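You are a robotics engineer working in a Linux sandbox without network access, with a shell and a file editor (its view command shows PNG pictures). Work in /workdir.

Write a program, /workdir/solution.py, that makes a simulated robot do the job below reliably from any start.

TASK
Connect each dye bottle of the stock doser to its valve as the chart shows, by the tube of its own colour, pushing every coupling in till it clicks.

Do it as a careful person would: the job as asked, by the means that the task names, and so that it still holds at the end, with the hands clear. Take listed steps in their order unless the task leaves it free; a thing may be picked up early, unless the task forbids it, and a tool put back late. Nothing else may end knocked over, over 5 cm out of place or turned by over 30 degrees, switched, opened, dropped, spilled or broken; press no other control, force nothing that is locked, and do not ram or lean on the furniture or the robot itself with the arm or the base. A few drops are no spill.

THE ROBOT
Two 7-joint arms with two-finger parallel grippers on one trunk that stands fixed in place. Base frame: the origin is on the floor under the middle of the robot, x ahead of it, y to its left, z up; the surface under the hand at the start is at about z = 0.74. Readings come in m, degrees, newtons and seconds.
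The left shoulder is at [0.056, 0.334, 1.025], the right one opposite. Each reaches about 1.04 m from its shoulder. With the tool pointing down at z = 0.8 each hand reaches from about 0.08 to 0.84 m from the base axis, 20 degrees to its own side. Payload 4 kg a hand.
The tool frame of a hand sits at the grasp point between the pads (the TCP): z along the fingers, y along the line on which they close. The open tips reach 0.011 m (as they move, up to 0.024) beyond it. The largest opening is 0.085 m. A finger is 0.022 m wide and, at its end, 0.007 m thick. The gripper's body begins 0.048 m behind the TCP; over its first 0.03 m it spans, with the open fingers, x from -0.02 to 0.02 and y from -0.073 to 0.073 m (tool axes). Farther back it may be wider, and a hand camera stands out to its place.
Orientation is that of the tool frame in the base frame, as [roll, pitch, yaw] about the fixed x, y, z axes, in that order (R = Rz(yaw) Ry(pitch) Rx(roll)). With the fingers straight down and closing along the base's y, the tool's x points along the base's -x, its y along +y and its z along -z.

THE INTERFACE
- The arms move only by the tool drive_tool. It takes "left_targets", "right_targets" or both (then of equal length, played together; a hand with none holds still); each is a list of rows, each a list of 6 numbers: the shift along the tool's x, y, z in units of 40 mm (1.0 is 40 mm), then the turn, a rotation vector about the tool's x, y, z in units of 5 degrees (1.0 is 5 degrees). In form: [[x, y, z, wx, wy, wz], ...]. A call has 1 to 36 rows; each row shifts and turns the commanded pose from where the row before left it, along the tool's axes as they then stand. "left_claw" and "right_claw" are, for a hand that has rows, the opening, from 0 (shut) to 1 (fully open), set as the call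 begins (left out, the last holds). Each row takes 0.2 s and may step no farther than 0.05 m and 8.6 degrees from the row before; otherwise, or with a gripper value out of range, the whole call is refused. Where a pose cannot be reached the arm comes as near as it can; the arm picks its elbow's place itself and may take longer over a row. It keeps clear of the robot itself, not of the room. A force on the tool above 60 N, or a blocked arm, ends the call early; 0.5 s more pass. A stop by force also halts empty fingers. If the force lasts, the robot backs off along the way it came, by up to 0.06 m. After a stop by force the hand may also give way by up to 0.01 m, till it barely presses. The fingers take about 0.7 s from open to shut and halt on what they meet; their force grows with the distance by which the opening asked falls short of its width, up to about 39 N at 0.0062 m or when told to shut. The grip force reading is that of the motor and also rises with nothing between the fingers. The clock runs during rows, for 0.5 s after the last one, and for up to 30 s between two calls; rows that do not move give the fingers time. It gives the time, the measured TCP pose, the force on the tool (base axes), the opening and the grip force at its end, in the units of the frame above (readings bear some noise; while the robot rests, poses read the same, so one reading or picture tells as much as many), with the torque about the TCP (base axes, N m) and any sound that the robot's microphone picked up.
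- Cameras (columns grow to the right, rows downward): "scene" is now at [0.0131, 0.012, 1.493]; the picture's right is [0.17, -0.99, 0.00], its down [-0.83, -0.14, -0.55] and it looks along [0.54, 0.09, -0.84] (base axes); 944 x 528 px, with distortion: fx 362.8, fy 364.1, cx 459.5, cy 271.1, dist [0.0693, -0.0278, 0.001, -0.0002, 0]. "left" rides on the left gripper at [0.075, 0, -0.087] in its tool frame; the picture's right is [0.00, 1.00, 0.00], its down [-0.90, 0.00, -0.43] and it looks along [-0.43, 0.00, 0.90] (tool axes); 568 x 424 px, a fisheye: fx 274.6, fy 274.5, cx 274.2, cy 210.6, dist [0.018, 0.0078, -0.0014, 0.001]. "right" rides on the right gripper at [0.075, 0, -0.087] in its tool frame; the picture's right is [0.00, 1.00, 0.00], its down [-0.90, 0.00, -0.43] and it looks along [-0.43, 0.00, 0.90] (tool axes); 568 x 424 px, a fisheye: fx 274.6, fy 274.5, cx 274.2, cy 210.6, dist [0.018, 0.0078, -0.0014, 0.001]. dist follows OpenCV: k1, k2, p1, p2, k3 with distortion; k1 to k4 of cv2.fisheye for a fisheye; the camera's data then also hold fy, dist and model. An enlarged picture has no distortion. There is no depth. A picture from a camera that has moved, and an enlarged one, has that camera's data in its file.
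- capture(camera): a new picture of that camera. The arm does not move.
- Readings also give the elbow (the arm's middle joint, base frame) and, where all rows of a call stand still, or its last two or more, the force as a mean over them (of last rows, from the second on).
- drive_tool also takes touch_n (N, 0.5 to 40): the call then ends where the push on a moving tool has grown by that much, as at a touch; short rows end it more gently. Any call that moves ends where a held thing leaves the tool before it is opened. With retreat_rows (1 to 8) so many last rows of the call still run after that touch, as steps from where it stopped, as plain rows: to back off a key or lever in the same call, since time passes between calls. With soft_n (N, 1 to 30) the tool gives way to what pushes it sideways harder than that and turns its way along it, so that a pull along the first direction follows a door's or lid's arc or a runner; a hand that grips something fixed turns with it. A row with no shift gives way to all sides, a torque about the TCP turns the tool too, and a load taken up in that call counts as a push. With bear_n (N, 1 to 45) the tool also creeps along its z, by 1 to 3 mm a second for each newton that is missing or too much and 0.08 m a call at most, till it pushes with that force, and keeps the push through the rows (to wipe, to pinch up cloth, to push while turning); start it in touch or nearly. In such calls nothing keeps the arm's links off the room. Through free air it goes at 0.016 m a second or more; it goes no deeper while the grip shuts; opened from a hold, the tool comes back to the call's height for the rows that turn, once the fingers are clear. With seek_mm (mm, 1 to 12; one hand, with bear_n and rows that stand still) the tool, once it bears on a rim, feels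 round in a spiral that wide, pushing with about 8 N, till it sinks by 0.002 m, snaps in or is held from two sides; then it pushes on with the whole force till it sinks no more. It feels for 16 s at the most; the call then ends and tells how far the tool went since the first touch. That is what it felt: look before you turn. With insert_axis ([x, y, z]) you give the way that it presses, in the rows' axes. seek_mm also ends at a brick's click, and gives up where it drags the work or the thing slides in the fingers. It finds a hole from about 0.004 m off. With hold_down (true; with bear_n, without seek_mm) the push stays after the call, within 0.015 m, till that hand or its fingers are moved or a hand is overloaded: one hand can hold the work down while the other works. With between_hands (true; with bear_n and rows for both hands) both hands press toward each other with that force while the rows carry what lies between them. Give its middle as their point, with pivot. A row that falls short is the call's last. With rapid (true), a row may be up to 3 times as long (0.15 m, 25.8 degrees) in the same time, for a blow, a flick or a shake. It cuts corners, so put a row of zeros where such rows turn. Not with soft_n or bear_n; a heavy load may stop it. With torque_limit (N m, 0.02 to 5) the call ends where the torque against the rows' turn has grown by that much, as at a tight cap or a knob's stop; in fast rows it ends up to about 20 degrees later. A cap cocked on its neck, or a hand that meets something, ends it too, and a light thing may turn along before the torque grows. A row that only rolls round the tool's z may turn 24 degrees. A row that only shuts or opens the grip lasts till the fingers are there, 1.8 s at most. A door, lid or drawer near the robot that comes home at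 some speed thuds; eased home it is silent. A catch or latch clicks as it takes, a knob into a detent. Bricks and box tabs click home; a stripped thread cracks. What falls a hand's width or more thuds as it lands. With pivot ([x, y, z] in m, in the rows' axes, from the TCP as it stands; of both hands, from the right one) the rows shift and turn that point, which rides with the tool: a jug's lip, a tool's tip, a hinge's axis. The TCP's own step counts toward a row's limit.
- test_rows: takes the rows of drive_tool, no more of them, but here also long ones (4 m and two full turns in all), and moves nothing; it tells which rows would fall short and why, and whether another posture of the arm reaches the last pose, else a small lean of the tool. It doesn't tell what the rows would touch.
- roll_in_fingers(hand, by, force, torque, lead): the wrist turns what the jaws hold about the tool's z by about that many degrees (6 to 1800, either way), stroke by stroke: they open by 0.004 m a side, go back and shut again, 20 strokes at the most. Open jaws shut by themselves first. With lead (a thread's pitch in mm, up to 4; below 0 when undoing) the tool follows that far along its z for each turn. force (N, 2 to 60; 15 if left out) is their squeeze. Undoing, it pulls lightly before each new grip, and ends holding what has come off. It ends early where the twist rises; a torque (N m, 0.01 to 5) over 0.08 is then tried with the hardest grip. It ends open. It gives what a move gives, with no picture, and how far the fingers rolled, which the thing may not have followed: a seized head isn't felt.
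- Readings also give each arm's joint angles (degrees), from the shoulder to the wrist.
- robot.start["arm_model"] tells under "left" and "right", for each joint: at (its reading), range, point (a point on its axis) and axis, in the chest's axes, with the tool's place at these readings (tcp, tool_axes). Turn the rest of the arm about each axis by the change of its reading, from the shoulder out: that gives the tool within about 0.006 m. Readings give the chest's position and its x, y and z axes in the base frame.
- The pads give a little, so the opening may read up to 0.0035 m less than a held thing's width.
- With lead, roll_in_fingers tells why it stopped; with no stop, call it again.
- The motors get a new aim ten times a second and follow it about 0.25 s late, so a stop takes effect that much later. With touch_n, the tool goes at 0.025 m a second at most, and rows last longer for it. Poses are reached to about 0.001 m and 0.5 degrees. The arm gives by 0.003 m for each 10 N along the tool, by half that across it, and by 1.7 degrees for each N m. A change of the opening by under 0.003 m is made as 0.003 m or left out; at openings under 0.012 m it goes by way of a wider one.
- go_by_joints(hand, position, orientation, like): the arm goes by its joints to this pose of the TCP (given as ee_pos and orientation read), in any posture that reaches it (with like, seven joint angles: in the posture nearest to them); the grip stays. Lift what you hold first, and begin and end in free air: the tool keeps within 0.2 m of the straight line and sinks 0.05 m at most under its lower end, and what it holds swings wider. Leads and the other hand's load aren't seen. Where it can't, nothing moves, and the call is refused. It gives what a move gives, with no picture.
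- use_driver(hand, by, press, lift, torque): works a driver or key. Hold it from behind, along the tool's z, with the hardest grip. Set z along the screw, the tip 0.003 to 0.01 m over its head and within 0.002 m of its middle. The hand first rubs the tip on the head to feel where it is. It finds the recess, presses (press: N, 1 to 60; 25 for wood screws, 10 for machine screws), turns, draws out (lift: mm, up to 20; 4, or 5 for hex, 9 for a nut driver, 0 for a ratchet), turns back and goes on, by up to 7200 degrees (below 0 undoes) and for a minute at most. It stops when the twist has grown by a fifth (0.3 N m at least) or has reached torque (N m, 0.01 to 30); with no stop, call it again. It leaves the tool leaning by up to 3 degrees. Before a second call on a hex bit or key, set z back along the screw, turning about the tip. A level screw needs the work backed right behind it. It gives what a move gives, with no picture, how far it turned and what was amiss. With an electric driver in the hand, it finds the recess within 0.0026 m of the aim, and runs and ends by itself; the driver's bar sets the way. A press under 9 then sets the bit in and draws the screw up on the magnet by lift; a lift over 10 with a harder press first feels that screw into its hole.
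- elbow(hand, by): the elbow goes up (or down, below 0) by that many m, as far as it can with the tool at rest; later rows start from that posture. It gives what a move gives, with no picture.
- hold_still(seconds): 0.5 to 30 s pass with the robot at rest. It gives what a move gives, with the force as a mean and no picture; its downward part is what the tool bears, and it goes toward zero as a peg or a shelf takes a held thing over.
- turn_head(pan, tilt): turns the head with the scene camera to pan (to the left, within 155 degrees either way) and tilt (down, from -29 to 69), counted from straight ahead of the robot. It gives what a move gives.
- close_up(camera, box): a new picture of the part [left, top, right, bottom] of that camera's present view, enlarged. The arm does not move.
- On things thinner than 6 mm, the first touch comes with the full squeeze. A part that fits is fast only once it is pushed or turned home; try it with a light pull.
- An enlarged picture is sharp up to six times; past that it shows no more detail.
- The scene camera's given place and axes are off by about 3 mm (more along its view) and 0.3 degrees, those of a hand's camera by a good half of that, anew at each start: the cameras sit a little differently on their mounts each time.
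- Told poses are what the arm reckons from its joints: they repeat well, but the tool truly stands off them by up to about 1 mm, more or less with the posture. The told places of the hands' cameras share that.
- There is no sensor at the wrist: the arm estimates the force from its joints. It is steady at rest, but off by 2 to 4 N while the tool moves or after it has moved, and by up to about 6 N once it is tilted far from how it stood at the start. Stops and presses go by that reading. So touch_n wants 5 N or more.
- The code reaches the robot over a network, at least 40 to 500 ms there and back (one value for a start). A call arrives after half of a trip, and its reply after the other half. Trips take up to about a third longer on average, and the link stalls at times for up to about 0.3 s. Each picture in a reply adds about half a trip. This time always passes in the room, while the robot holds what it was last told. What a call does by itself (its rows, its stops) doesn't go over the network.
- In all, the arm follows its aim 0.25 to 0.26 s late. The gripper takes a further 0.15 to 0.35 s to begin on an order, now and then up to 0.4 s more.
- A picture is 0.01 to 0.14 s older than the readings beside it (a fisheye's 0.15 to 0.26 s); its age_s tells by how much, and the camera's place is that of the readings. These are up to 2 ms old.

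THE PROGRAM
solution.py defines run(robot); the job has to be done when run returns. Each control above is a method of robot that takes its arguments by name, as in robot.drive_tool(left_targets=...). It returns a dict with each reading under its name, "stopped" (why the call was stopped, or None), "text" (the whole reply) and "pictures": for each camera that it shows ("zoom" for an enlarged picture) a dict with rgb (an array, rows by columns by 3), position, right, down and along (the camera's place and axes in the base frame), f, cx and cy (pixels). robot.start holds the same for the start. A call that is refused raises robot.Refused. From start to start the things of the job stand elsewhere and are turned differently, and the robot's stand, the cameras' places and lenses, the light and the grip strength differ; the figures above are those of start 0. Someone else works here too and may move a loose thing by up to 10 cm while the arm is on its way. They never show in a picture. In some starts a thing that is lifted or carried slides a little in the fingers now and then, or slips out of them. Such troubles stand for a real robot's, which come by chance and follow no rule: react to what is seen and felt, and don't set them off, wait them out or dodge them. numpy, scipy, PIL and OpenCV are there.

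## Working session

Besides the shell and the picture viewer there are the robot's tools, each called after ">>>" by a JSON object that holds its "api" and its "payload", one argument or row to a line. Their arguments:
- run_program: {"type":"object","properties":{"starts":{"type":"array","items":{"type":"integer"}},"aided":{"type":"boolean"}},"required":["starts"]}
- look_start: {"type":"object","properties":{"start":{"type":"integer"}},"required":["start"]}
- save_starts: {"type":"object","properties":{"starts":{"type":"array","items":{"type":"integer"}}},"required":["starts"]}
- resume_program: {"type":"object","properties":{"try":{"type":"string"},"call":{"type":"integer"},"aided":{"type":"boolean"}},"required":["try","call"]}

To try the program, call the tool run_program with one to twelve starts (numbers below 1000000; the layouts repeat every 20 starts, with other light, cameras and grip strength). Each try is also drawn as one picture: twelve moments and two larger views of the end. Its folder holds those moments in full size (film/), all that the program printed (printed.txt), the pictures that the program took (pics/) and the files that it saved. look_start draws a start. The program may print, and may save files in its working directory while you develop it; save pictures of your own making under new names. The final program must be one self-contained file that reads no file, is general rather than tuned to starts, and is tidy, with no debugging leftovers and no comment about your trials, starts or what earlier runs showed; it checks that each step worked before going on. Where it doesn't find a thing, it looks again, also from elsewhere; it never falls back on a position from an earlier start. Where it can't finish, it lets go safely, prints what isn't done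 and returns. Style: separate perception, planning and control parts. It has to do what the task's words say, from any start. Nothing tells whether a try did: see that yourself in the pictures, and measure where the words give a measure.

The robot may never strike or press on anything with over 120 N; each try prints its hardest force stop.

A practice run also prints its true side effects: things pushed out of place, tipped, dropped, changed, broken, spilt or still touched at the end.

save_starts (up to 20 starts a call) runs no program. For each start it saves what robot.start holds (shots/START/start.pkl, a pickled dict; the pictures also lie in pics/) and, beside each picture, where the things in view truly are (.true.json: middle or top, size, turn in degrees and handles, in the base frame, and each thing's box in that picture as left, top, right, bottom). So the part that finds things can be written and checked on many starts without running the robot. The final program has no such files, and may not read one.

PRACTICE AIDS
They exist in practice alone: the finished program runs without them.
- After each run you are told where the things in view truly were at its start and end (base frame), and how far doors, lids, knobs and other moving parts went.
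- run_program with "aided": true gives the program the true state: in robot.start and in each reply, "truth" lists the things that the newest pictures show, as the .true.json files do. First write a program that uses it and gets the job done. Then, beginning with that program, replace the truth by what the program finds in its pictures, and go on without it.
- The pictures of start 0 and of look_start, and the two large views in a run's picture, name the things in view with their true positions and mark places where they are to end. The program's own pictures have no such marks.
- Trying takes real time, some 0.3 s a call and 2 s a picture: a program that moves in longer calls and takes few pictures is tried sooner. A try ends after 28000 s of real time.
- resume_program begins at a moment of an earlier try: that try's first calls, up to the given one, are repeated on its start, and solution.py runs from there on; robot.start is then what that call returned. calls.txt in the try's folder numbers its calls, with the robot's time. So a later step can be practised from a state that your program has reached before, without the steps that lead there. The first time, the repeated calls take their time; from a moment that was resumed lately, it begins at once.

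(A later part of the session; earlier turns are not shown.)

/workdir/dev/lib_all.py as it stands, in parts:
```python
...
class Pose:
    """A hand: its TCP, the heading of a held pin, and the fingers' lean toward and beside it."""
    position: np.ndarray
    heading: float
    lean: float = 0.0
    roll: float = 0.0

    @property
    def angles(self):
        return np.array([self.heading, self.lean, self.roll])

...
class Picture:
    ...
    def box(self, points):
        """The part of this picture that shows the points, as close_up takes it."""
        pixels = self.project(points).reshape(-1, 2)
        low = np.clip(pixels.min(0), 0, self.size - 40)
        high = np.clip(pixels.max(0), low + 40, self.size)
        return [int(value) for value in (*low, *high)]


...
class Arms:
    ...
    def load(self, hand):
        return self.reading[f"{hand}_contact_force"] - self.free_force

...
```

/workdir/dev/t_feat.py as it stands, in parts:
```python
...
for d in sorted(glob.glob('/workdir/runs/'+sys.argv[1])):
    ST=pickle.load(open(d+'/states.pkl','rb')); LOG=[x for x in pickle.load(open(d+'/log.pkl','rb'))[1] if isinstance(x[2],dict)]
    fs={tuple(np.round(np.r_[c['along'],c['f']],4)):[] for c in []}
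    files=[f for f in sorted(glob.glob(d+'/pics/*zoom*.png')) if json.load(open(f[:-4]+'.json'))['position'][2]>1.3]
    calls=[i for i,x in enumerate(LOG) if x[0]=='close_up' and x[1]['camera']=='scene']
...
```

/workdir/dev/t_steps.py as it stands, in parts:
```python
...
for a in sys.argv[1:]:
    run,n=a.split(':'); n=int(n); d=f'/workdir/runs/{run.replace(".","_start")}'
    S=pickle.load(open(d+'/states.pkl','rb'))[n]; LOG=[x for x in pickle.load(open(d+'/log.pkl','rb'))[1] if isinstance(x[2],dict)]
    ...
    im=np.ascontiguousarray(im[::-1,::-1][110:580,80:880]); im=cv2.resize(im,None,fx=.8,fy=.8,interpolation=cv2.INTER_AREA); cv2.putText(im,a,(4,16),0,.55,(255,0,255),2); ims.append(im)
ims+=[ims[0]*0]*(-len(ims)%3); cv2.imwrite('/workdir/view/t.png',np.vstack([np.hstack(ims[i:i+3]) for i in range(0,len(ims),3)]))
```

>>> {"api": "run_program", "payload": {
  "starts": [40,41,45,47,49,51,52,53,54,55,58,59],
  "aided": true
}}

```text
start 40: the program ran to its end; ended at 1999 s after 841 calls; force stops 0; side effects: none; picture: runs/021_start40/film.png
truly, at the start (base frame, m): red dosing tube middle [0.332, 0.047, 0.743]; red coupling middle [0.301, 0.202, 0.748], turned 80.0 degrees; red coupling middle [0.335, 0.205, 0.748], turned 77.0 degrees; yellow dosing tube middle [0.409, 0.043, 0.744]; yellow coupling middle [0.414, -0.118, 0.748], turned 45.0 degrees; yellow coupling middle [0.365, -0.109, 0.748], turned -22.0 degrees; blue dosing tube middle [0.418, 0.063, 0.746]; blue coupling middle [0.382, 0.219, 0.748], turned -25.0 degrees; blue coupling middle [0.44, 0.222, 0.748], turned -29.0 degrees; black dosing tube middle [0.483, 0.082, 0.743]; black coupling middle [0.485, -0.078, 0.748], turned -17.0 degrees; black coupling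 middle [0.451, -0.072, 0.748], turned -136.0 degrees; stock doser middle [0.666, -0.003, 0.812], turned -96.0 degrees
truly, at the end (base frame, m): red dosing tube middle [0.373, -0.066, 0.747]; red coupling middle [0.424, 0.087, 0.748], turned -157.0 degrees; red coupling middle [0.311, 0.079, 0.749], turned -162.0 degrees; yellow dosing tube middle [0.46, 0.018, 0.757]; yellow coupling middle [0.599, -0.056, 0.773], turned -99.0 degrees; yellow coupling middle [0.492, 0.187, 0.75], turned 78.0 degrees; blue dosing tube middle [0.489, -0.024, 0.768]; blue coupling middle [0.582, -0.199, 0.773], turned 73.0 degrees; blue coupling middle [0.638, 0.11, 0.773], turned 78.0 degrees; black dosing tube middle [0.48, 0.01, 0.756]; black coupling middle [0.6, -0.105, 0.773], turned 77.0 degrees; black coupling middle [0.63, 0.059, 0.773], turned 77.0 degrees
Not done: the red tube at its bottle, the red tube at its valve, the yellow tube at its bottle.

start 41: the program ran to its end; ended at 995 s after 485 calls; force stops 0; side effects: none; picture: runs/021_start41/film.png
truly, at the start (base frame, m): red dosing tube middle [0.294, 0.117, 0.746]; red coupling middle [0.265, 0.274, 0.748], turned -128.0 degrees; red coupling middle [0.3, 0.276, 0.748], turned -134.0 degrees; yellow dosing tube middle [0.281, 0.122, 0.743]; yellow coupling middle [0.371, 0.009, 0.748], turned 13.0 degrees; yellow coupling middle [0.327, -0.043, 0.748], turned -141.0 degrees; blue dosing tube middle [0.528, 0.113, 0.743]; blue coupling middle [0.467, 0.26, 0.748], turned -175.0 degrees; blue coupling middle [0.5, 0.269, 0.748], turned -173.0 degrees; black dosing tube middle [0.411, 0.093, 0.743]; black coupling middle [0.413, -0.066, 0.748], turned -42.0 degrees; black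 coupling middle [0.38, -0.063, 0.748], turned 176.0 degrees; stock doser middle [0.62, 0.011, 0.812], turned -84.0 degrees
truly, at the end (base frame, m): red dosing tube middle [0.46, 0.002, 0.768]; red coupling middle [0.59, -0.157, 0.773], turned 102.0 degrees; red coupling middle [0.538, 0.21, 0.773], turned -81.0 degrees; yellow dosing tube middle [0.469, -0.005, 0.762]; yellow coupling middle [0.545, 0.158, 0.773], turned -79.0 degrees; yellow coupling middle [0.577, -0.062, 0.773], turned -44.0 degrees; blue dosing tube middle [0.495, -0.015, 0.76]; blue coupling middle [0.552, 0.107, 0.773], turned 106.0 degrees; blue coupling middle [0.597, -0.204, 0.773], turned -83.0 degrees; black dosing tube middle [0.457, -0.021, 0.753]; black coupling middle [0.584, -0.109, 0.773], turned 96.0 degrees; black coupling middle [0.559, 0.055, 0.773], turned 97.0 degrees
All four tubes are connected.

start 45: the program ran to its end; ended at 2744 s after 1025 calls; force stops 0; side effects: none; picture: runs/021_start45/film.png
truly, at the start (base frame, m): red dosing tube middle [0.272, 0.039, 0.743]; red coupling middle [0.249, 0.196, 0.748], turned 79.0 degrees; red coupling middle [0.283, 0.198, 0.748], turned 73.0 degrees; yellow dosing tube middle [0.346, 0.097, 0.743]; yellow coupling middle [0.355, -0.061, 0.748], turned 109.0 degrees; yellow coupling middle [0.321, -0.06, 0.748], turned -100.0 degrees; blue dosing tube middle [0.373, 0.113, 0.743]; blue coupling middle [0.356, 0.271, 0.748], turned -122.0 degrees; blue coupling middle [0.39, 0.271, 0.748], turned 65.0 degrees; black dosing tube middle [0.404, 0.105, 0.743]; black coupling middle [0.427, -0.052, 0.748], turned -56.0 degrees; black coupling middle [0.393, -0.053, 0.748], turned 26.0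 degrees; stock doser middle [0.564, 0.069, 0.812], turned -92.0 degrees
truly, at the end (base frame, m): red dosing tube middle [0.282, 0.22, 0.705]; red coupling middle [0.509, 0.282, 0.773], turned 90.0 degrees; yellow dosing tube middle [0.386, 0.088, 0.761]; yellow coupling middle [0.5, 0.007, 0.773], turned -89.0 degrees; yellow coupling middle [0.508, 0.23, 0.773], turned -82.0 degrees; blue dosing tube middle [0.396, 0.03, 0.763]; blue coupling middle [0.494, -0.137, 0.773], turned -93.0 degrees; blue coupling middle [0.507, 0.178, 0.773], turned -92.0 degrees; black dosing tube middle [0.378, 0.031, 0.759]; black coupling middle [0.497, -0.041, 0.773], turned -83.0 degrees; black coupling middle [0.504, 0.126, 0.773], turned 87.0 degrees
Not done: the red tube at its valve.

start 47: the program ran to its end; ended at 1318 s after 720 calls; force stops 0; side effects: none; picture: runs/021_start47/film.png
truly, at the start (base frame, m): red dosing tube middle [0.251, -0.048, 0.745]; red coupling middle [0.253, 0.11, 0.748], turned 10.0 degrees; red coupling middle [0.277, 0.108, 0.748], turned -39.0 degrees; yellow dosing tube middle [0.341, -0.062, 0.745]; yellow coupling middle [0.351, -0.22, 0.748], turned 62.0 degrees; yellow coupling middle [0.319, -0.219, 0.748], turned 61.0 degrees; blue dosing tube middle [0.373, -0.036, 0.744]; blue coupling middle [0.357, 0.121, 0.748], turned -127.0 degrees; blue coupling middle [0.39, 0.122, 0.748], turned 111.0 degrees; black dosing tube middle [0.328, -0.088, 0.748]; black coupling middle [0.436, -0.206, 0.748], turned 44.0 degrees; black coupling middle [0.406, -0.224, 0.748], turned 37.0 degrees; stock doser middle [0.578, -0.123, 0.812], turned -96.0 degrees; tube chart middle [0.855, -0.211, 0.873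], turned -94.0 degrees
truly, at the end (base frame, m): red dosing tube middle [0.419, -0.08, 0.768]; red coupling middle [0.539, 0.098, 0.773], turned -101.0 degrees; red coupling middle [0.472, -0.266, 0.773], turned -104.0 degrees; yellow dosing tube middle [0.43, -0.068, 0.762]; yellow coupling middle [0.49, -0.172, 0.773], turned -85.0 degrees; yellow coupling middle [0.53, 0.047, 0.773], turned -55.0 degrees; blue dosing tube middle [0.405, -0.132, 0.761]; blue coupling middle [0.464, -0.314, 0.773], turned -106.0 degrees; blue coupling middle [0.521, -0.004, 0.773], turned 76.0 degrees; black dosing tube middle [0.439, -0.132, 0.755]; black coupling middle [0.474, -0.223, 0.749], turned -14.0 degrees; black coupling middle [0.48, -0.219, 0.773], turned 80.0 degrees
Not done: the black tube at its bottle.

start 49: the program ran to its end; ended at 1147 s after 492 calls; force stops 0; side effects: none; picture: runs/021_start49/film.png
truly, at the start (base frame, m): red dosing tube middle [0.376, -0.032, 0.745]; red coupling middle [0.302, 0.115, 0.748], turned 27.0 degrees; red coupling middle [0.348, 0.12, 0.748], turned 5.0 degrees; yellow dosing tube middle [0.403, -0.061, 0.746]; yellow coupling middle [0.379, -0.218, 0.748], turned 136.0 degrees; yellow coupling middle [0.334, -0.204, 0.748], turned 134.0 degrees; blue dosing tube middle [0.429, -0.045, 0.746]; blue coupling middle [0.417, 0.114, 0.748], turned -123.0 degrees; blue coupling middle [0.443, 0.111, 0.748], turned -172.0 degrees; black dosing tube middle [0.446, -0.032, 0.744]; black coupling middle [0.49, -0.185, 0.748], turned -83.0 degrees; black coupling middle [0.454, -0.191, 0.748], turned 134.0 degrees; stock doser middle [0.65, -0.103, 0.812], turned -82.0 degrees
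truly, at the end (base frame, m): red dosing tube middle [0.493, -0.12, 0.771]; red coupling middle [0.61, -0.271, 0.773], turned -82.0 degrees; red coupling middle [0.561, 0.097, 0.773], turned -82.0 degrees; yellow dosing tube middle [0.483, -0.109, 0.768]; yellow coupling middle [0.597, -0.175, 0.773], turned 92.0 degrees; yellow coupling middle [0.568, 0.045, 0.773], turned 97.0 degrees; blue dosing tube middle [0.508, -0.16, 0.767]; blue coupling middle [0.616, -0.318, 0.773], turned -83.0 degrees; blue coupling middle [0.575, -0.006, 0.773], turned 96.0 degrees; black dosing tube middle [0.465, -0.142, 0.754]; black coupling middle [0.603, -0.223, 0.773], turned -45.0 degrees; black coupling middle [0.58, -0.058, 0.773], turned 75.0 degrees
All four tubes are connected.

start 51: the program ran to its end; ended at 1085 s after 461 calls; force stops 1, the hardest at 60 N; side effects: none; picture: runs/021_start51/film.png
truly, at the start (base frame, m): red dosing tube middle [0.272, 0.079, 0.743]; red coupling middle [0.253, 0.242, 0.749], turned 86.0 degrees; red coupling middle [0.286, 0.229, 0.748], turned -177.0 degrees; yellow dosing tube middle [0.304, 0.084, 0.745]; yellow coupling middle [0.357, -0.066, 0.749], turned -64.0 degrees; yellow coupling middle [0.334, -0.07, 0.748], turned 111.0 degrees; blue dosing tube middle [0.373, 0.113, 0.743]; blue coupling middle [0.356, 0.271, 0.748], turned 128.0 degrees; blue coupling middle [0.39, 0.271, 0.748], turned 64.0 degrees; black dosing tube middle [0.418, 0.131, 0.743]; black coupling middle [0.435, -0.027, 0.748], turned -33.0 degrees; black coupling middle [0.401, -0.027, 0.748], turned -137.0 degrees; stock doser middle [0.622, 0.025, 0.812], turned -92.0 degrees
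truly, at the end (base frame, m): red dosing tube middle [0.451, 0.062, 0.766]; red coupling middle [0.567, 0.237, 0.773], turned 85.0 degrees; red coupling middle [0.553, -0.134, 0.773], turned 88.0 degrees; yellow dosing tube middle [0.479, 0.036, 0.774]; yellow coupling middle [0.557, -0.038, 0.773], turned -49.0 degrees; yellow coupling middle [0.565, 0.184, 0.773], turned 88.0 degrees; blue dosing tube middle [0.466, -0.028, 0.775]; blue coupling middle [0.552, -0.182, 0.773], turned 96.0 degrees; blue coupling middle [0.564, 0.133, 0.773], turned 87.0 degrees; black dosing tube middle [0.476, -0.011, 0.776]; black coupling middle [0.556, -0.086, 0.773], turned -44.0 degrees; black coupling middle [0.561, 0.081, 0.773], turned -91.0 degrees
All four tubes are connected.

start 52: the program ran to its end; ended at 1851 s after 973 calls; force stops 0; side effects: none; picture: runs/021_start52/film.png
truly, at the start (base frame, m): red dosing tube middle [0.367, 0.072, 0.743]; red coupling middle [0.355, 0.23, 0.748], turned 59.0 degrees; red coupling middle [0.389, 0.228, 0.748], turned 24.0 degrees; yellow dosing tube middle [0.434, 0.038, 0.743]; yellow coupling middle [0.476, -0.104, 0.748], turned -173.0 degrees; yellow coupling middle [0.429, -0.13, 0.749], turned -77.0 degrees; blue dosing tube middle [0.473, 0.062, 0.745]; blue coupling middle [0.455, 0.219, 0.748], turned -108.0 degrees; blue coupling middle [0.49, 0.221, 0.748], turned 155.0 degrees; black dosing tube middle [0.527, 0.06, 0.743]; black coupling middle [0.541, -0.098, 0.748], turned -54.0 degrees; black coupling middle [0.507, -0.097, 0.748], turned -121.0 degrees; stock doser middle [0.69, -0.011, 0.812], turned -97.0 degrees
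truly, at the end (base frame, m): red dosing tube middle [0.543, 0.291, 0.622]; red coupling middle [0.65, 0.205, 0.773], turned 46.0 degrees; yellow dosing tube middle [0.511, 0.019, 0.768]; yellow coupling middle [0.618, -0.068, 0.773], turned -79.0 degrees; yellow coupling middle [0.644, 0.153, 0.773], turned 82.0 degrees; blue dosing tube middle [0.507, -0.035, 0.771]; blue coupling middle [0.602, -0.211, 0.773], turned 104.0 degrees; blue coupling middle [0.638, 0.102, 0.773], turned 82.0 degrees; black dosing tube middle [0.498, -0.035, 0.763]; black coupling middle [0.613, -0.115, 0.773], turned -37.0 degrees; black coupling middle [0.633, 0.05, 0.773], turned 64.0 degrees
Not done: the red tube at its valve.

start 53: the program ran to its end; ended at 2096 s after 860 calls; force stops 0; side effects: none; picture: runs/021_start53/film.png
truly, at the start (base frame, m): red dosing tube middle [0.332, -0.029, 0.743]; red coupling middle [0.31, 0.127, 0.748], turned 55.0 degrees; red coupling middle [0.341, 0.129, 0.748], turned 11.0 degrees; yellow dosing tube middle [0.363, -0.041, 0.745]; yellow coupling middle [0.374, -0.201, 0.748], turned -176.0 degrees; yellow coupling middle [0.338, -0.195, 0.748], turned 179.0 degrees; blue dosing tube middle [0.424, -0.038, 0.743]; blue coupling middle [0.404, 0.119, 0.748], turned 135.0 degrees; blue coupling middle [0.44, 0.121, 0.748], turned 113.0 degrees; black dosing tube middle [0.519, -0.059, 0.743]; black coupling middle [0.488, -0.214, 0.748], turned -65.0 degrees; black coupling middle [0.456, -0.204, 0.748], turned -143.0 degrees; stock doser middle [0.637, -0.087, 0.812], turned -101.0 degrees
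truly, at the end (base frame, m): red dosing tube middle [0.529, 0.199, 0.584]; red coupling middle [0.61, 0.131, 0.773], turned 84.0 degrees; yellow dosing tube middle [0.465, -0.049, 0.758]; yellow coupling middle [0.561, -0.14, 0.773], turned -95.0 degrees; yellow coupling middle [0.6, 0.079, 0.773], turned -96.0 degrees; blue dosing tube middle [0.455, -0.085, 0.764]; blue coupling middle [0.535, -0.281, 0.773], turned 81.0 degrees; blue coupling middle [0.591, 0.028, 0.773], turned 78.0 degrees; black dosing tube middle [0.442, -0.09, 0.753]; black coupling middle [0.553, -0.187, 0.773], turned 24.0 degrees; black coupling middle [0.582, -0.023, 0.773], turned -58.0 degrees
Not done: the red tube at its valve.

start 54: the program ran to its end; ended at 677 s after 363 calls; force stops 0; side effects: none; picture: runs/021_start54/film.png
truly, at the start (base frame, m): red dosing tube middle [0.269, -0.03, 0.748]; red coupling middle [0.246, 0.125, 0.748], turned 27.0 degrees; red coupling middle [0.28, 0.126, 0.749], turned 13.0 degrees; yellow dosing tube middle [0.235, -0.015, 0.742]; yellow coupling middle [0.314, -0.152, 0.748], turned 22.0 degrees; yellow coupling middle [0.282, -0.166, 0.748], turned 22.0 degrees; blue dosing tube middle [0.373, 0.013, 0.743]; blue coupling middle [0.356, 0.171, 0.748], turned 128.0 degrees; blue coupling middle [0.39, 0.171, 0.748], turned 64.0 degrees; black dosing tube middle [0.462, -0.004, 0.743]; black coupling middle [0.438, -0.161, 0.748], turned -65.0 degrees; black coupling middle [0.405, -0.153, 0.748], turned -137.0 degrees; stock doser middle [0.598, -0.078, 0.812], turned -85.0 degrees; tube chart middle [0.867, -0.022, 0.873], turned -96.0 degrees
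truly, at the end (base frame, m): red dosing tube middle [0.452, -0.083, 0.777]; red coupling middle [0.549, -0.244, 0.773], turned 95.0 degrees; red coupling middle [0.516, 0.125, 0.773], turned -84.0 degrees; yellow dosing tube middle [0.445, -0.103, 0.764]; yellow coupling middle [0.541, -0.149, 0.773], turned 94.0 degrees; yellow coupling middle [0.521, 0.073, 0.773], turned 95.0 degrees; blue dosing tube middle [0.452, -0.131, 0.763]; blue coupling middle [0.554, -0.292, 0.773], turned 121.0 degrees; blue coupling middle [0.525, 0.021, 0.773], turned 98.0 degrees; black dosing tube middle [0.408, -0.113, 0.751]; black coupling middle [0.545, -0.197, 0.773], turned -73.0 degrees; black coupling middle [0.531, -0.03, 0.773], turned -67.0 degrees
All four tubes are connected.

start 55: the program ran to its end; ended at 1507 s after 645 calls; force stops 0; side effects: none; picture: runs/021_start55/film.png
truly, at the start (base frame, m): red dosing tube middle [0.379, -0.05, 0.743]; red coupling middle [0.365, 0.12, 0.748], turned -146.0 degrees; red coupling middle [0.441, 0.089, 0.748], turned 159.0 degrees; yellow dosing tube middle [0.387, -0.057, 0.746]; yellow coupling middle [0.447, -0.206, 0.748], turned 179.0 degrees; yellow coupling middle [0.405, -0.214, 0.748], turned 168.0 degrees; blue dosing tube middle [0.551, -0.031, 0.745]; blue coupling middle [0.618, 0.103, 0.748], turned -125.0 degrees; blue coupling middle [0.591, 0.125, 0.749], turned 24.0 degrees; black dosing tube middle [0.518, -0.019, 0.743]; black coupling middle [0.535, -0.177, 0.748], turned -65.0 degrees; black coupling middle [0.501, -0.177, 0.748], turned -132.0 degrees
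truly, at the end (base frame, m): red dosing tube middle [0.562, -0.076, 0.775]; red coupling middle [0.666, -0.263, 0.773], turned -88.0 degrees; red coupling middle [0.641, 0.106, 0.773], turned -85.0 degrees; yellow dosing tube middle [0.558, -0.101, 0.764]; yellow coupling middle [0.66, -0.168, 0.773], turned -71.0 degrees; yellow coupling middle [0.646, 0.055, 0.773], turned 94.0 degrees; blue dosing tube middle [0.561, -0.15, 0.772]; blue coupling middle [0.649, 0.003, 0.773], turned 93.0 degrees; blue coupling middle [0.671, -0.311, 0.773], turned 93.0 degrees; black dosing tube middle [0.533, -0.144, 0.753]; black coupling middle [0.664, -0.215, 0.773], turned -62.0 degrees; black coupling middle [0.653, -0.049, 0.773], turned 58.0 degrees
All four tubes are connected.

start 58: the program ran to its end; ended at 1059 s after 481 calls; force stops 0; side effects: none; picture: runs/021_start58/film.png
truly, at the start (base frame, m): red dosing tube middle [0.359, -0.116, 0.743]; red coupling middle [0.348, 0.043, 0.748], turned 71.0 degrees; red coupling middle [0.382, 0.041, 0.748], turned 64.0 degrees; yellow dosing tube middle [0.473, -0.06, 0.746]; yellow coupling middle [0.443, -0.215, 0.748], turned 24.0 degrees; yellow coupling middle [0.411, -0.206, 0.748], turned 10.0 degrees; blue dosing tube middle [0.471, -0.038, 0.744]; blue coupling middle [0.445, 0.108, 0.748], turned 2.0 degrees; blue coupling middle [0.481, 0.128, 0.748], turned -114.0 degrees; black dosing tube middle [0.57, -0.041, 0.745]; black coupling middle [0.574, -0.2, 0.75], turned 106.0 degrees; black coupling middle [0.53, -0.191, 0.749], turned -6.0 degrees; stock doser middle [0.71, -0.127, 0.812], turned -75.0 degrees
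truly, at the end (base frame, m): red dosing tube middle [0.567, -0.142, 0.759]; red coupling middle [0.596, 0.06, 0.773], turned 103.0 degrees; red coupling middle [0.689, -0.299, 0.773], turned -82.0 degrees; yellow dosing tube middle [0.574, -0.095, 0.761]; yellow coupling middle [0.608, 0.01, 0.773], turned 105.0 degrees; yellow coupling middle [0.664, -0.206, 0.773], turned 104.0 degrees; blue dosing tube middle [0.617, -0.19, 0.754]; blue coupling middle [0.702, -0.345, 0.773], turned -76.0 degrees; blue coupling middle [0.622, -0.04, 0.773], turned 109.0 degrees; black dosing tube middle [0.59, -0.114, 0.773]; black coupling middle [0.636, -0.091, 0.773], turned -90.0 degrees; black coupling middle [0.677, -0.252, 0.773], turned -76.0 degrees
All four tubes are connected.

start 59: the program ran to its end; ended at 936 s after 452 calls; force stops 0; side effects: none; picture: runs/021_start59/film.png
truly, at the start (base frame, m): red dosing tube middle [0.419, -0.006, 0.745]; red coupling middle [0.431, 0.151, 0.748], turned -94.0 degrees; red coupling middle [0.452, 0.149, 0.748], turned -111.0 degrees; yellow dosing tube middle [0.438, -0.008, 0.744]; yellow coupling middle [0.481, -0.16, 0.748], turned -165.0 degrees; yellow coupling middle [0.464, -0.164, 0.748], turned 51.0 degrees; blue dosing tube middle [0.526, 0.015, 0.744]; blue coupling middle [0.506, 0.171, 0.748], turned 98.0 degrees; blue coupling middle [0.541, 0.175, 0.748], turned -123.0 degrees; black dosing tube middle [0.564, -0.002, 0.744]; black coupling middle [0.586, -0.163, 0.749], turned -50.0 degrees; black coupling middle [0.56, -0.156, 0.748], turned 129.0 degrees; stock doser middle [0.752, -0.039, 0.812], turned -94.0 degrees
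truly, at the end (base frame, m): red dosing tube middle [0.571, -0.013, 0.765]; red coupling middle [0.704, 0.174, 0.773], turned -94.0 degrees; red coupling middle [0.677, -0.195, 0.773], turned -94.0 degrees; yellow dosing tube middle [0.586, -0.04, 0.764]; yellow coupling middle [0.684, -0.1, 0.773], turned 81.0 degrees; yellow coupling middle [0.7, 0.122, 0.773], turned 85.0 degrees; blue dosing tube middle [0.579, -0.065, 0.769]; blue coupling middle [0.673, -0.243, 0.773], turned 85.0 degrees; blue coupling middle [0.697, 0.071, 0.773], turned -96.0 degrees; black dosing tube middle [0.551, -0.049, 0.753]; black coupling middle [0.68, -0.147, 0.773], turned -81.0 degrees; black coupling middle [0.693, 0.019, 0.773], turned -52.0 degrees
All four tubes are connected.
```

```bash
cd /workdir && python dev/brief.py '021_*' | sed 's/!\(left\|right\) arm was stopped: stopped i[n]*/!STOP/g; s/!there is no room for at [a-z]* tub[e]*/!noroom/g; s/!there is no room for at [a-z]* *[t]*[u]*/!noroom/g; s/\(!STOP \)\+/!STOP /g'; cat /tmp/feat.log
```

```text
== 021_start40 t=1998 | 1#20 blaV r-90 body1.1 p22 | 2#63 blaB r-83 p21 | 3#107 yelV r-94 SEEK p30NOCLICK | 4#157 yelV r-242 !yellow is not where it was seen | 5#174 yelV r-92 SEEK p29NOCLICK | 6#221 yelV r-68 body2.4 !did not shut cleanly on yellow t !did not shut cleanly on yellow t | 7#241 yelV r-61 body3.3 !did not shut cleanly on yellow t !did not shut cleanly on yellow t | 8#261 drawyel r-50 !noroom | 9#276 yelV r-239 !yellow is not where it was seen | 10#293 yelV r-67 !yellow is not where it was seen | 11#308 drawyel r-61 !noroom | 12#323 bluB l86 p21 | 13#364 bluV l102 p22 | 14#407 yelV r-142 !yellow is not where it was seen | 15#422 yelV r40 body4.6 laid | 16#445 yelV l67 p19 | 17#488 yelB l-47 !yellow is not where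 it was seen | 18#507 yelB l-45 !yellow is not where it was seen | 19#526 drawyel r72 !noroom | 20#545 yelB l-44 !yellow is not where it was seen | 21#564 yelB l-45 !yellow is not where it was seen | 22#583 drawyel r72 tube3.3 laid | 23#606 yelB l224 tube2.2 laid | 24#631 yelB l228 SEEK DOSER5 DOSER10 DOSER15 p26NOCLICK | #689 HOLD p36NOCLICK !yellow did not go home laid | 26#730 yelB l0 tube3.2 !STOP | 27#755 drawyel r-30 tube2.1 !STOP laid | 28#781 shelterred l92 pin1.5 laid | 29#804 yelB l43 !yellow is not where it was seen | 30#819 shelterred l94 laid
    Not done: the red tube at its bottle, the red tube at its valve, the yellow tube at its bottle.
== 021_start41 t=995 | 1#16 blaV r-94 body1.1 p26 | 2#59 blaB r-89 p19 | 3#100 clearblu l106 pin1.5 !STOP | 4#125 yelB l-16 body1.1 SEEK p18 | 5#162 yelV r-66 p20 | 6#203 bluB l104 pin1.5 laid | 7#226 bluB l134 p19 | 8#263 bluV r-194 p28NOCLICK | #306 HOLD p17 | 10#329 redB l114 SEEK p19 | 11#370 redV l112 SEEK DOSER5 DOSER10 p25NOCLICK | #419 HOLD p21NOCLICK !red did not go home laid | 13#446 redV r-46 p18
    All four tubes are connected.
== 021_start45 t=2723 | 1#16 blaV r-89 SEEK p17 | 2#52 blaB l-76 SEEK p28NOCLICK !black did not go home !black did not go home laid | 3#93 blaB l-36 SEEK p21 | 4#132 yelV r-94 SEEK p20 | 5#169 yelB l-89 SEEK p22 | 6#205 bluB l87 SEEK p22 | 7#245 bluV l88 SEEK p28NOCLICK | #287 HOLD p18 | 9#311 shelterred l92 !noroom | 10#333 redB l94 pin1.9 laid | 11#356 redB l89 SEEK p21 <s12: 7+0> | 12#404 findred r10 tube2.1 laid <s13: 7+0> | 13#438 findred r7 tube2.1 laid <s14: 7+0> | 14#469 findred r15 tube2.1 laid <s15: 7+0> | 15#503 findred r16 tube2.1 laid <s16: 7+0> | 16#534 findred r16 tube2.1 laid <s17: 7+0> | 17#568 findred r16 tube2.1 laid <s18: 7+0> | 18#599 findred r16 tube2.1 laid <s19: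 7+0> | 19#633 findred r16 tube2.1 laid <s20: 7+0> | 20#667 findred r16 tube2.1 laid <s21: 7+0> | 21#698 findred r16 tube2.1 laid <s22: 7+0> | 22#732 findred r15 tube2.1 laid <s23: 7+0> | 23#763 findred r16 tube2.1 laid <s24: 7+0> | 24#797 findred r16 tube2.1 laid <s25: 7+0> | 25#831 findred r16 tube2.1 laid <s26: 7+0> | 26#865 findred r16 tube2.1 laid <s27: 7+0> | 27#896 findred r17 tube2.1 laid <s28: 7+0> | 28#930 findred r16 tube2.1 laid <s29: 7+0> | 29#961 findred r16 tube2.1 laid <s30: 7+0> | 30#995 findred r15 tube2.1 laid <s31: 7+0>
    Not done: the red tube at its valve.
== 021_start47 t=1315 | 1#17 blaV r-48 SEEK p29NOCLICK DOSER12 !black did not go home !black did not go home DOSER18 !STOP | 2#60 blaV r-64 SEEK p24 | 3#99 blaB r-26 tube2.1 !STOP | 4#124 blaB r-229 !did not shut cleanly on black tu !did not shut cleanly on black tu | 5#146 drawbla r-43 !noroom | 6#161 blaB r-52 tube3.4 !STOP | 7#186 yelV r-101 pin2.1 laid | 8#209 yelV r-101 SEEK p24 | 9#245 yelB r-95 p24 | 10#286 blaB r-68 !noroom | 11#301 drawbla r-50 tube2.1 !STOP laid | 12#330 blaB r-269 !black is not where it was seen | 13#347 blaB r-81 !noroom | 14#362 bluB l90 p23 | 15#402 bluV r88 SEEK p19 <s16: 5+2> | 16#448 findbla r42 !noroom | 17#474 blaB NONE | 17#475 shelterred r108 pin1.7 laid | 18#510 blaB NONE | 18#511 shelterred r-237 laid | 19#548 drawbla l64 !noroom | 20#574 blaB NONE | 20#578 redV r-244 SEEK p23 | 21#631 blaB NONE | 21#633 redB r-197~ tube2.1 laid | 22#668 blaB NONE | 22#670 redB r-158~ p17 | 23#715 blaB NONE | 23#720 drawbla NONE
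    Not done: the black tube at its bottle.
== 021_start49 t=1145 | 1#16 blaV r-80 p21 | 2#55 blaB r-68 p28NOCLICK | #95 HOLD p16 | 4#119 yelV r-107 SEEK p23 | 5#156 yelB r-116 SEEK p19 | 6#196 bluB l88 tube2.5 laid | 7#219 bluB l90 tube2.5 laid | 8#242 bluB l90 p22 | 9#289 bluV r-266 p19 | 10#333 shelterred r-249 body1.2 laid | 11#358 shelterred r-217 tube2.5 laid | 12#383 redB l108 p21 | 13#428 redV r-195 tube2.5 laid | 14#452 redV r-224 p16
    All four tubes are connected.
== 021_start51 t=1084 | 1#17 blaV r-90 p26 | 2#56 blaB r-86 p20 | 3#93 yelV r-75 pin1.9 laid | 4#116 yelV r-74 p23 | 5#154 yelB l-77 p16 | 6#192 bluB l88 p16 | 7#231 bluV l90 p26 | 8#272 redV r40 pin2.3 !did not shut cleanly on red tube !did not shut cleanly on red tube | 9#292 redB l87 p19 | 10#333 redV r46 !noroom | 11#348 redV r46 body4.4 !did not shut cleanly on red tube !did not shut cleanly on red tube | 12#368 drawred r-54 !noroom | 13#383 redV r24 body1.4 SEEK p28NOCLICK !red did not go home !red did not go home laid | 14#423 redV r-54 SEEK p22
    All four tubes are connected.
== 021_start52 t=1832 | 1#17 blaV r-89 p17 | 2#56 blaB r-84 p16 | 3#95 yelV r-90 p20 | 4#135 yelB l-78~ p16 | 5#174 bluB l85 p19 | 6#215 bluV r-271~ p21 | 7#257 shelterred l87 laid | 8#280 shelterred l88 laid | 9#303 redB l67 p18 <s10: 7+0> | 10#350 findred l-32 tube2.1 !STOP laid <s11: 7+0> | 11#384 findred l-41 tube2.1 !STOP laid <s12: 7+0> | 12#421 findred l-44 !noroom <s13: 7+0> | 13#450 findred l-44 !noroom <s14: 7+0> | 14#480 findred l-44 !noroom <s15: 7+0> | 15#509 findred l-44 !noroom <s16: 7+0> | 16#538 findred l-44 !noroom <s17: 7+0> | 17#567 findred l-42 !noroom <s18: 7+0> | 18#596 findred l-42 !noroom <s19: 7+0> | 19#625 findred l-44 !noroom <s20: 7+0> | 20#654 findred l-44 !noroom <s21: 7+0> | 21#684 findred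 l-44 !noroom <s22: 7+0> | 22#713 findred l-42 !noroom <s23: 7+0> | 23#742 findred l-42 !noroom <s24: 7+0> | 24#771 findred l-42 !noroom <s25: 7+0> | 25#800 findred l-42 !noroom <s26: 7+0> | 26#829 findred l-42 !noroom <s27: 7+0> | 27#858 findred l-42 !noroom <s28: 7+0> | 28#887 findred l-42 !noroom <s29: 7+0> | 29#916 findred l-42 !noroom <s30: 7+0> | 30#945 findred l-42 !noroom <s31: 7+0>
    Not done: the red tube at its valve.
== 021_start53 t=2076 | 1#17 blaV r-103 pin1.9 laid | 2#40 blaV r-112 pin2.2 laid | 3#63 blaV r-113 p19 | 4#102 blaB r-103 p20 | 5#141 yelV r-90 p17 | 6#179 yelB r-92 p19 | 7#219 bluB l85 SEEK p16 | 8#261 bluV r-268 p20 | 9#302 shelterred l92 body1.4 laid | 10#325 shelterred l92 laid | 11#348 redB l78 SEEK p20 <s12: 7+0> | 12#396 findred l-19 tube2.1 !STOP <s13: 7+0> | 13#429 findred l-18 !noroom <s14: 7+0> | 14#452 findred r-15~ !noroom <s15: 7+0> | 15#476 findred r-16~ !noroom <s16: 7+0> | 16#500 findred r-15~ !noroom <s17: 7+0> | 17#524 findred r-15~ !noroom <s18: 7+0> | 18#548 findred r-15~ !noroom <s19: 7+0> | 19#573 findred r-15~ !noroom <s20: 7+0> | 20#597 findred r-15~ !noroom <s21: 7+0> | 21#621 findred r-16~ !noroom <s22: 7+0> | 22#645 findred r-16~ !noroom <s23: 7+0> | 23#669 findred r-15~ !noroom <s24: 7+0> | 24#693 findred r-15~ !noroom <s25: 7+0> | 25#717 findred r-15~ !noroom <s26: 7+0> | 26#741 findred r-15~ !noroom <s27: 7+0> | 27#765 findred r-16~ !noroom <s28: 7+0> | 28#789 findred r-15~ !noroom <s29: 7+0> | 29#813 findred r-15~ !noroom <s30: 7+0> | 30#837 findred r-15~ !noroom <s31: 7+0>
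    Not done: the red tube at its valve.
== 021_start54 t=676 | 1#18 blaV r-104 p19 | 2#57 blaB r-90 p18 | 3#98 yelV r-66 body1.0 p17 | 4#138 yelB r-81~ p23 | 5#180 bluB l90 p21 | 6#221 bluV r88 p18 | 7#259 redB l99 pin1.7 laid | 8#282 redB l91 p26 | 9#323 redV r-238 p19
    All four tubes are connected.
== 021_start55 t=1507 | 1#16 blaV r-88 p17 | 2#54 blaB r-92 p18 | 3#92 clearblu l58 tube2.5 laid | 4#115 yelV r-74 p15 | 5#152 yelB r-87 p24 | 6#191 bluB l72 pin1.5 laid | 7#214 bluB l68 p17 | 8#260 bluV r-262 p20 | 9#300 redV r-1 body1.2 p17 | 10#339 redB l61 tube2.5 laid | 11#362 redB l74 tube2.5 laid | 12#385 redB l75 tube2.5 laid | 13#408 redB l75 tube2.5 laid | 14#431 redB l79 pin2.2 laid | 15#454 redB l79 pin2.2 laid | 16#477 redB l82 tube2.5 laid | 17#503 drawred l76 tube2.5 laid | 18#527 redB r-188 !red is not where it was seen | 19#543 redB r-188 !red is not where it was seen | 20#559 drawred r-7 tube2.4 laid | 21#584 redB r-15 pin1.5 laid | 22#607 redB r-32 p20
    All four tubes are connected.
== 021_start58 t=1058 | 1#16 blaB r-82 p17 | 2#55 blaV r-111 body2.9 !landed on something beside black !landed on something beside black | 3#74 blaV r-107 pin2.5 laid | 4#98 blaV r-101 p17 | 5#137 yelV r-102 !noroom | 6#152 yelV r-105 body1.0 p15 | 7#191 yelB r-143 !noroom | 8#206 yelB r-144 body4.4 !STOP | 9#230 drawyel r52 !noroom | 10#245 yelB r-90 p17 | 11#285 bluB l114 SEEK p25 | 12#329 bluV r-249 p22 | 13#373 shelterred r87 laid | 14#397 redB l78 p23 | 15#440 redV r-254 p19
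    All four tubes are connected.
== 021_start59 t=936 | 1#17 blaV r-84 pin1.8 laid | 2#40 blaV r-88 pin1.5 laid | 3#63 blaV r-92 p19 | 4#100 blaB r-88 SEEK p20 | 5#138 yelV r-78 pin2.1 laid | 6#161 yelV r-76 p22 | 7#200 yelB l-80~ !left hand did not reach its goal | 8#209 yelB l-80~ p25 | 9#249 bluB l87 p22 | 10#292 bluV r-275~ p22 | 11#331 redV r16~ tube3.0 laid | 12#354 shelterred l84 laid | 13#377 redV r-83 SEEK p24 | 14#413 redB l72 p18
    All four tubes are connected.
935
999
```

```bash
cd /workdir && cat > dev/sv.py <<'EOF'
# usage: sv.py COLS WIDTH RUN:call,call ... ; the last survey picture before each call (after it, with a trailing +)
import sys, glob, json, pickle, cv2, numpy as np
cols,w=map(int,sys.argv[1:3]); ims=[]
for a in sys.argv[3:]:
    run,idx=a.split(':'); d=f'/workdir/runs/{run.replace(".","_start")}'
    LOG=[x for x in pickle.load(open(d+'/log.pkl','rb'))[1] if isinstance(x[2],dict)]
    files=[f for f in sorted(glob.glob(d+'/pics/*zoom*.png')) if json.load(open(f[:-4]+'.json'))['position'][2]>1.3]
    calls=[i for i,x in enumerate(LOG) if x[0]=='close_up' and x[1]['camera']=='scene']
    for n in idx.split(','):
        k=max(j for j,i in enumerate(calls) if i<int(n)); im=cv2.imread(files[k]); im=im[:int(im.shape[0]*.9),:int(im.shape[1]*.86)]
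        h=int(w*.6); s=min(w/im.shape[1],h/im.shape[0]); im=cv2.resize(im,None,fx=s,fy=s,interpolation=cv2.INTER_AREA); c=np.zeros((h,w,3),np.uint8); c[:im.shape[0],:im.shape[1]]=im[:h,:w]
        cv2.putText(c,f'{run}:{n}',(4,h-8),0,.55,(255,0,255),2); ims.append(c)
ims+=[ims[0]*0]*(-len(ims)%cols); cv2.imwrite('/workdir/view/t.png',np.vstack([np.hstack(ims[i:i+cols]) for i in range(0,len(ims),cols)]))
EOF
python dev/sv.py 4 490 021.52:257,280,303,350,384,421 021.53:302,325,348,396,429 021.45:311,356,404,438,469
```

```text
(no output)
```

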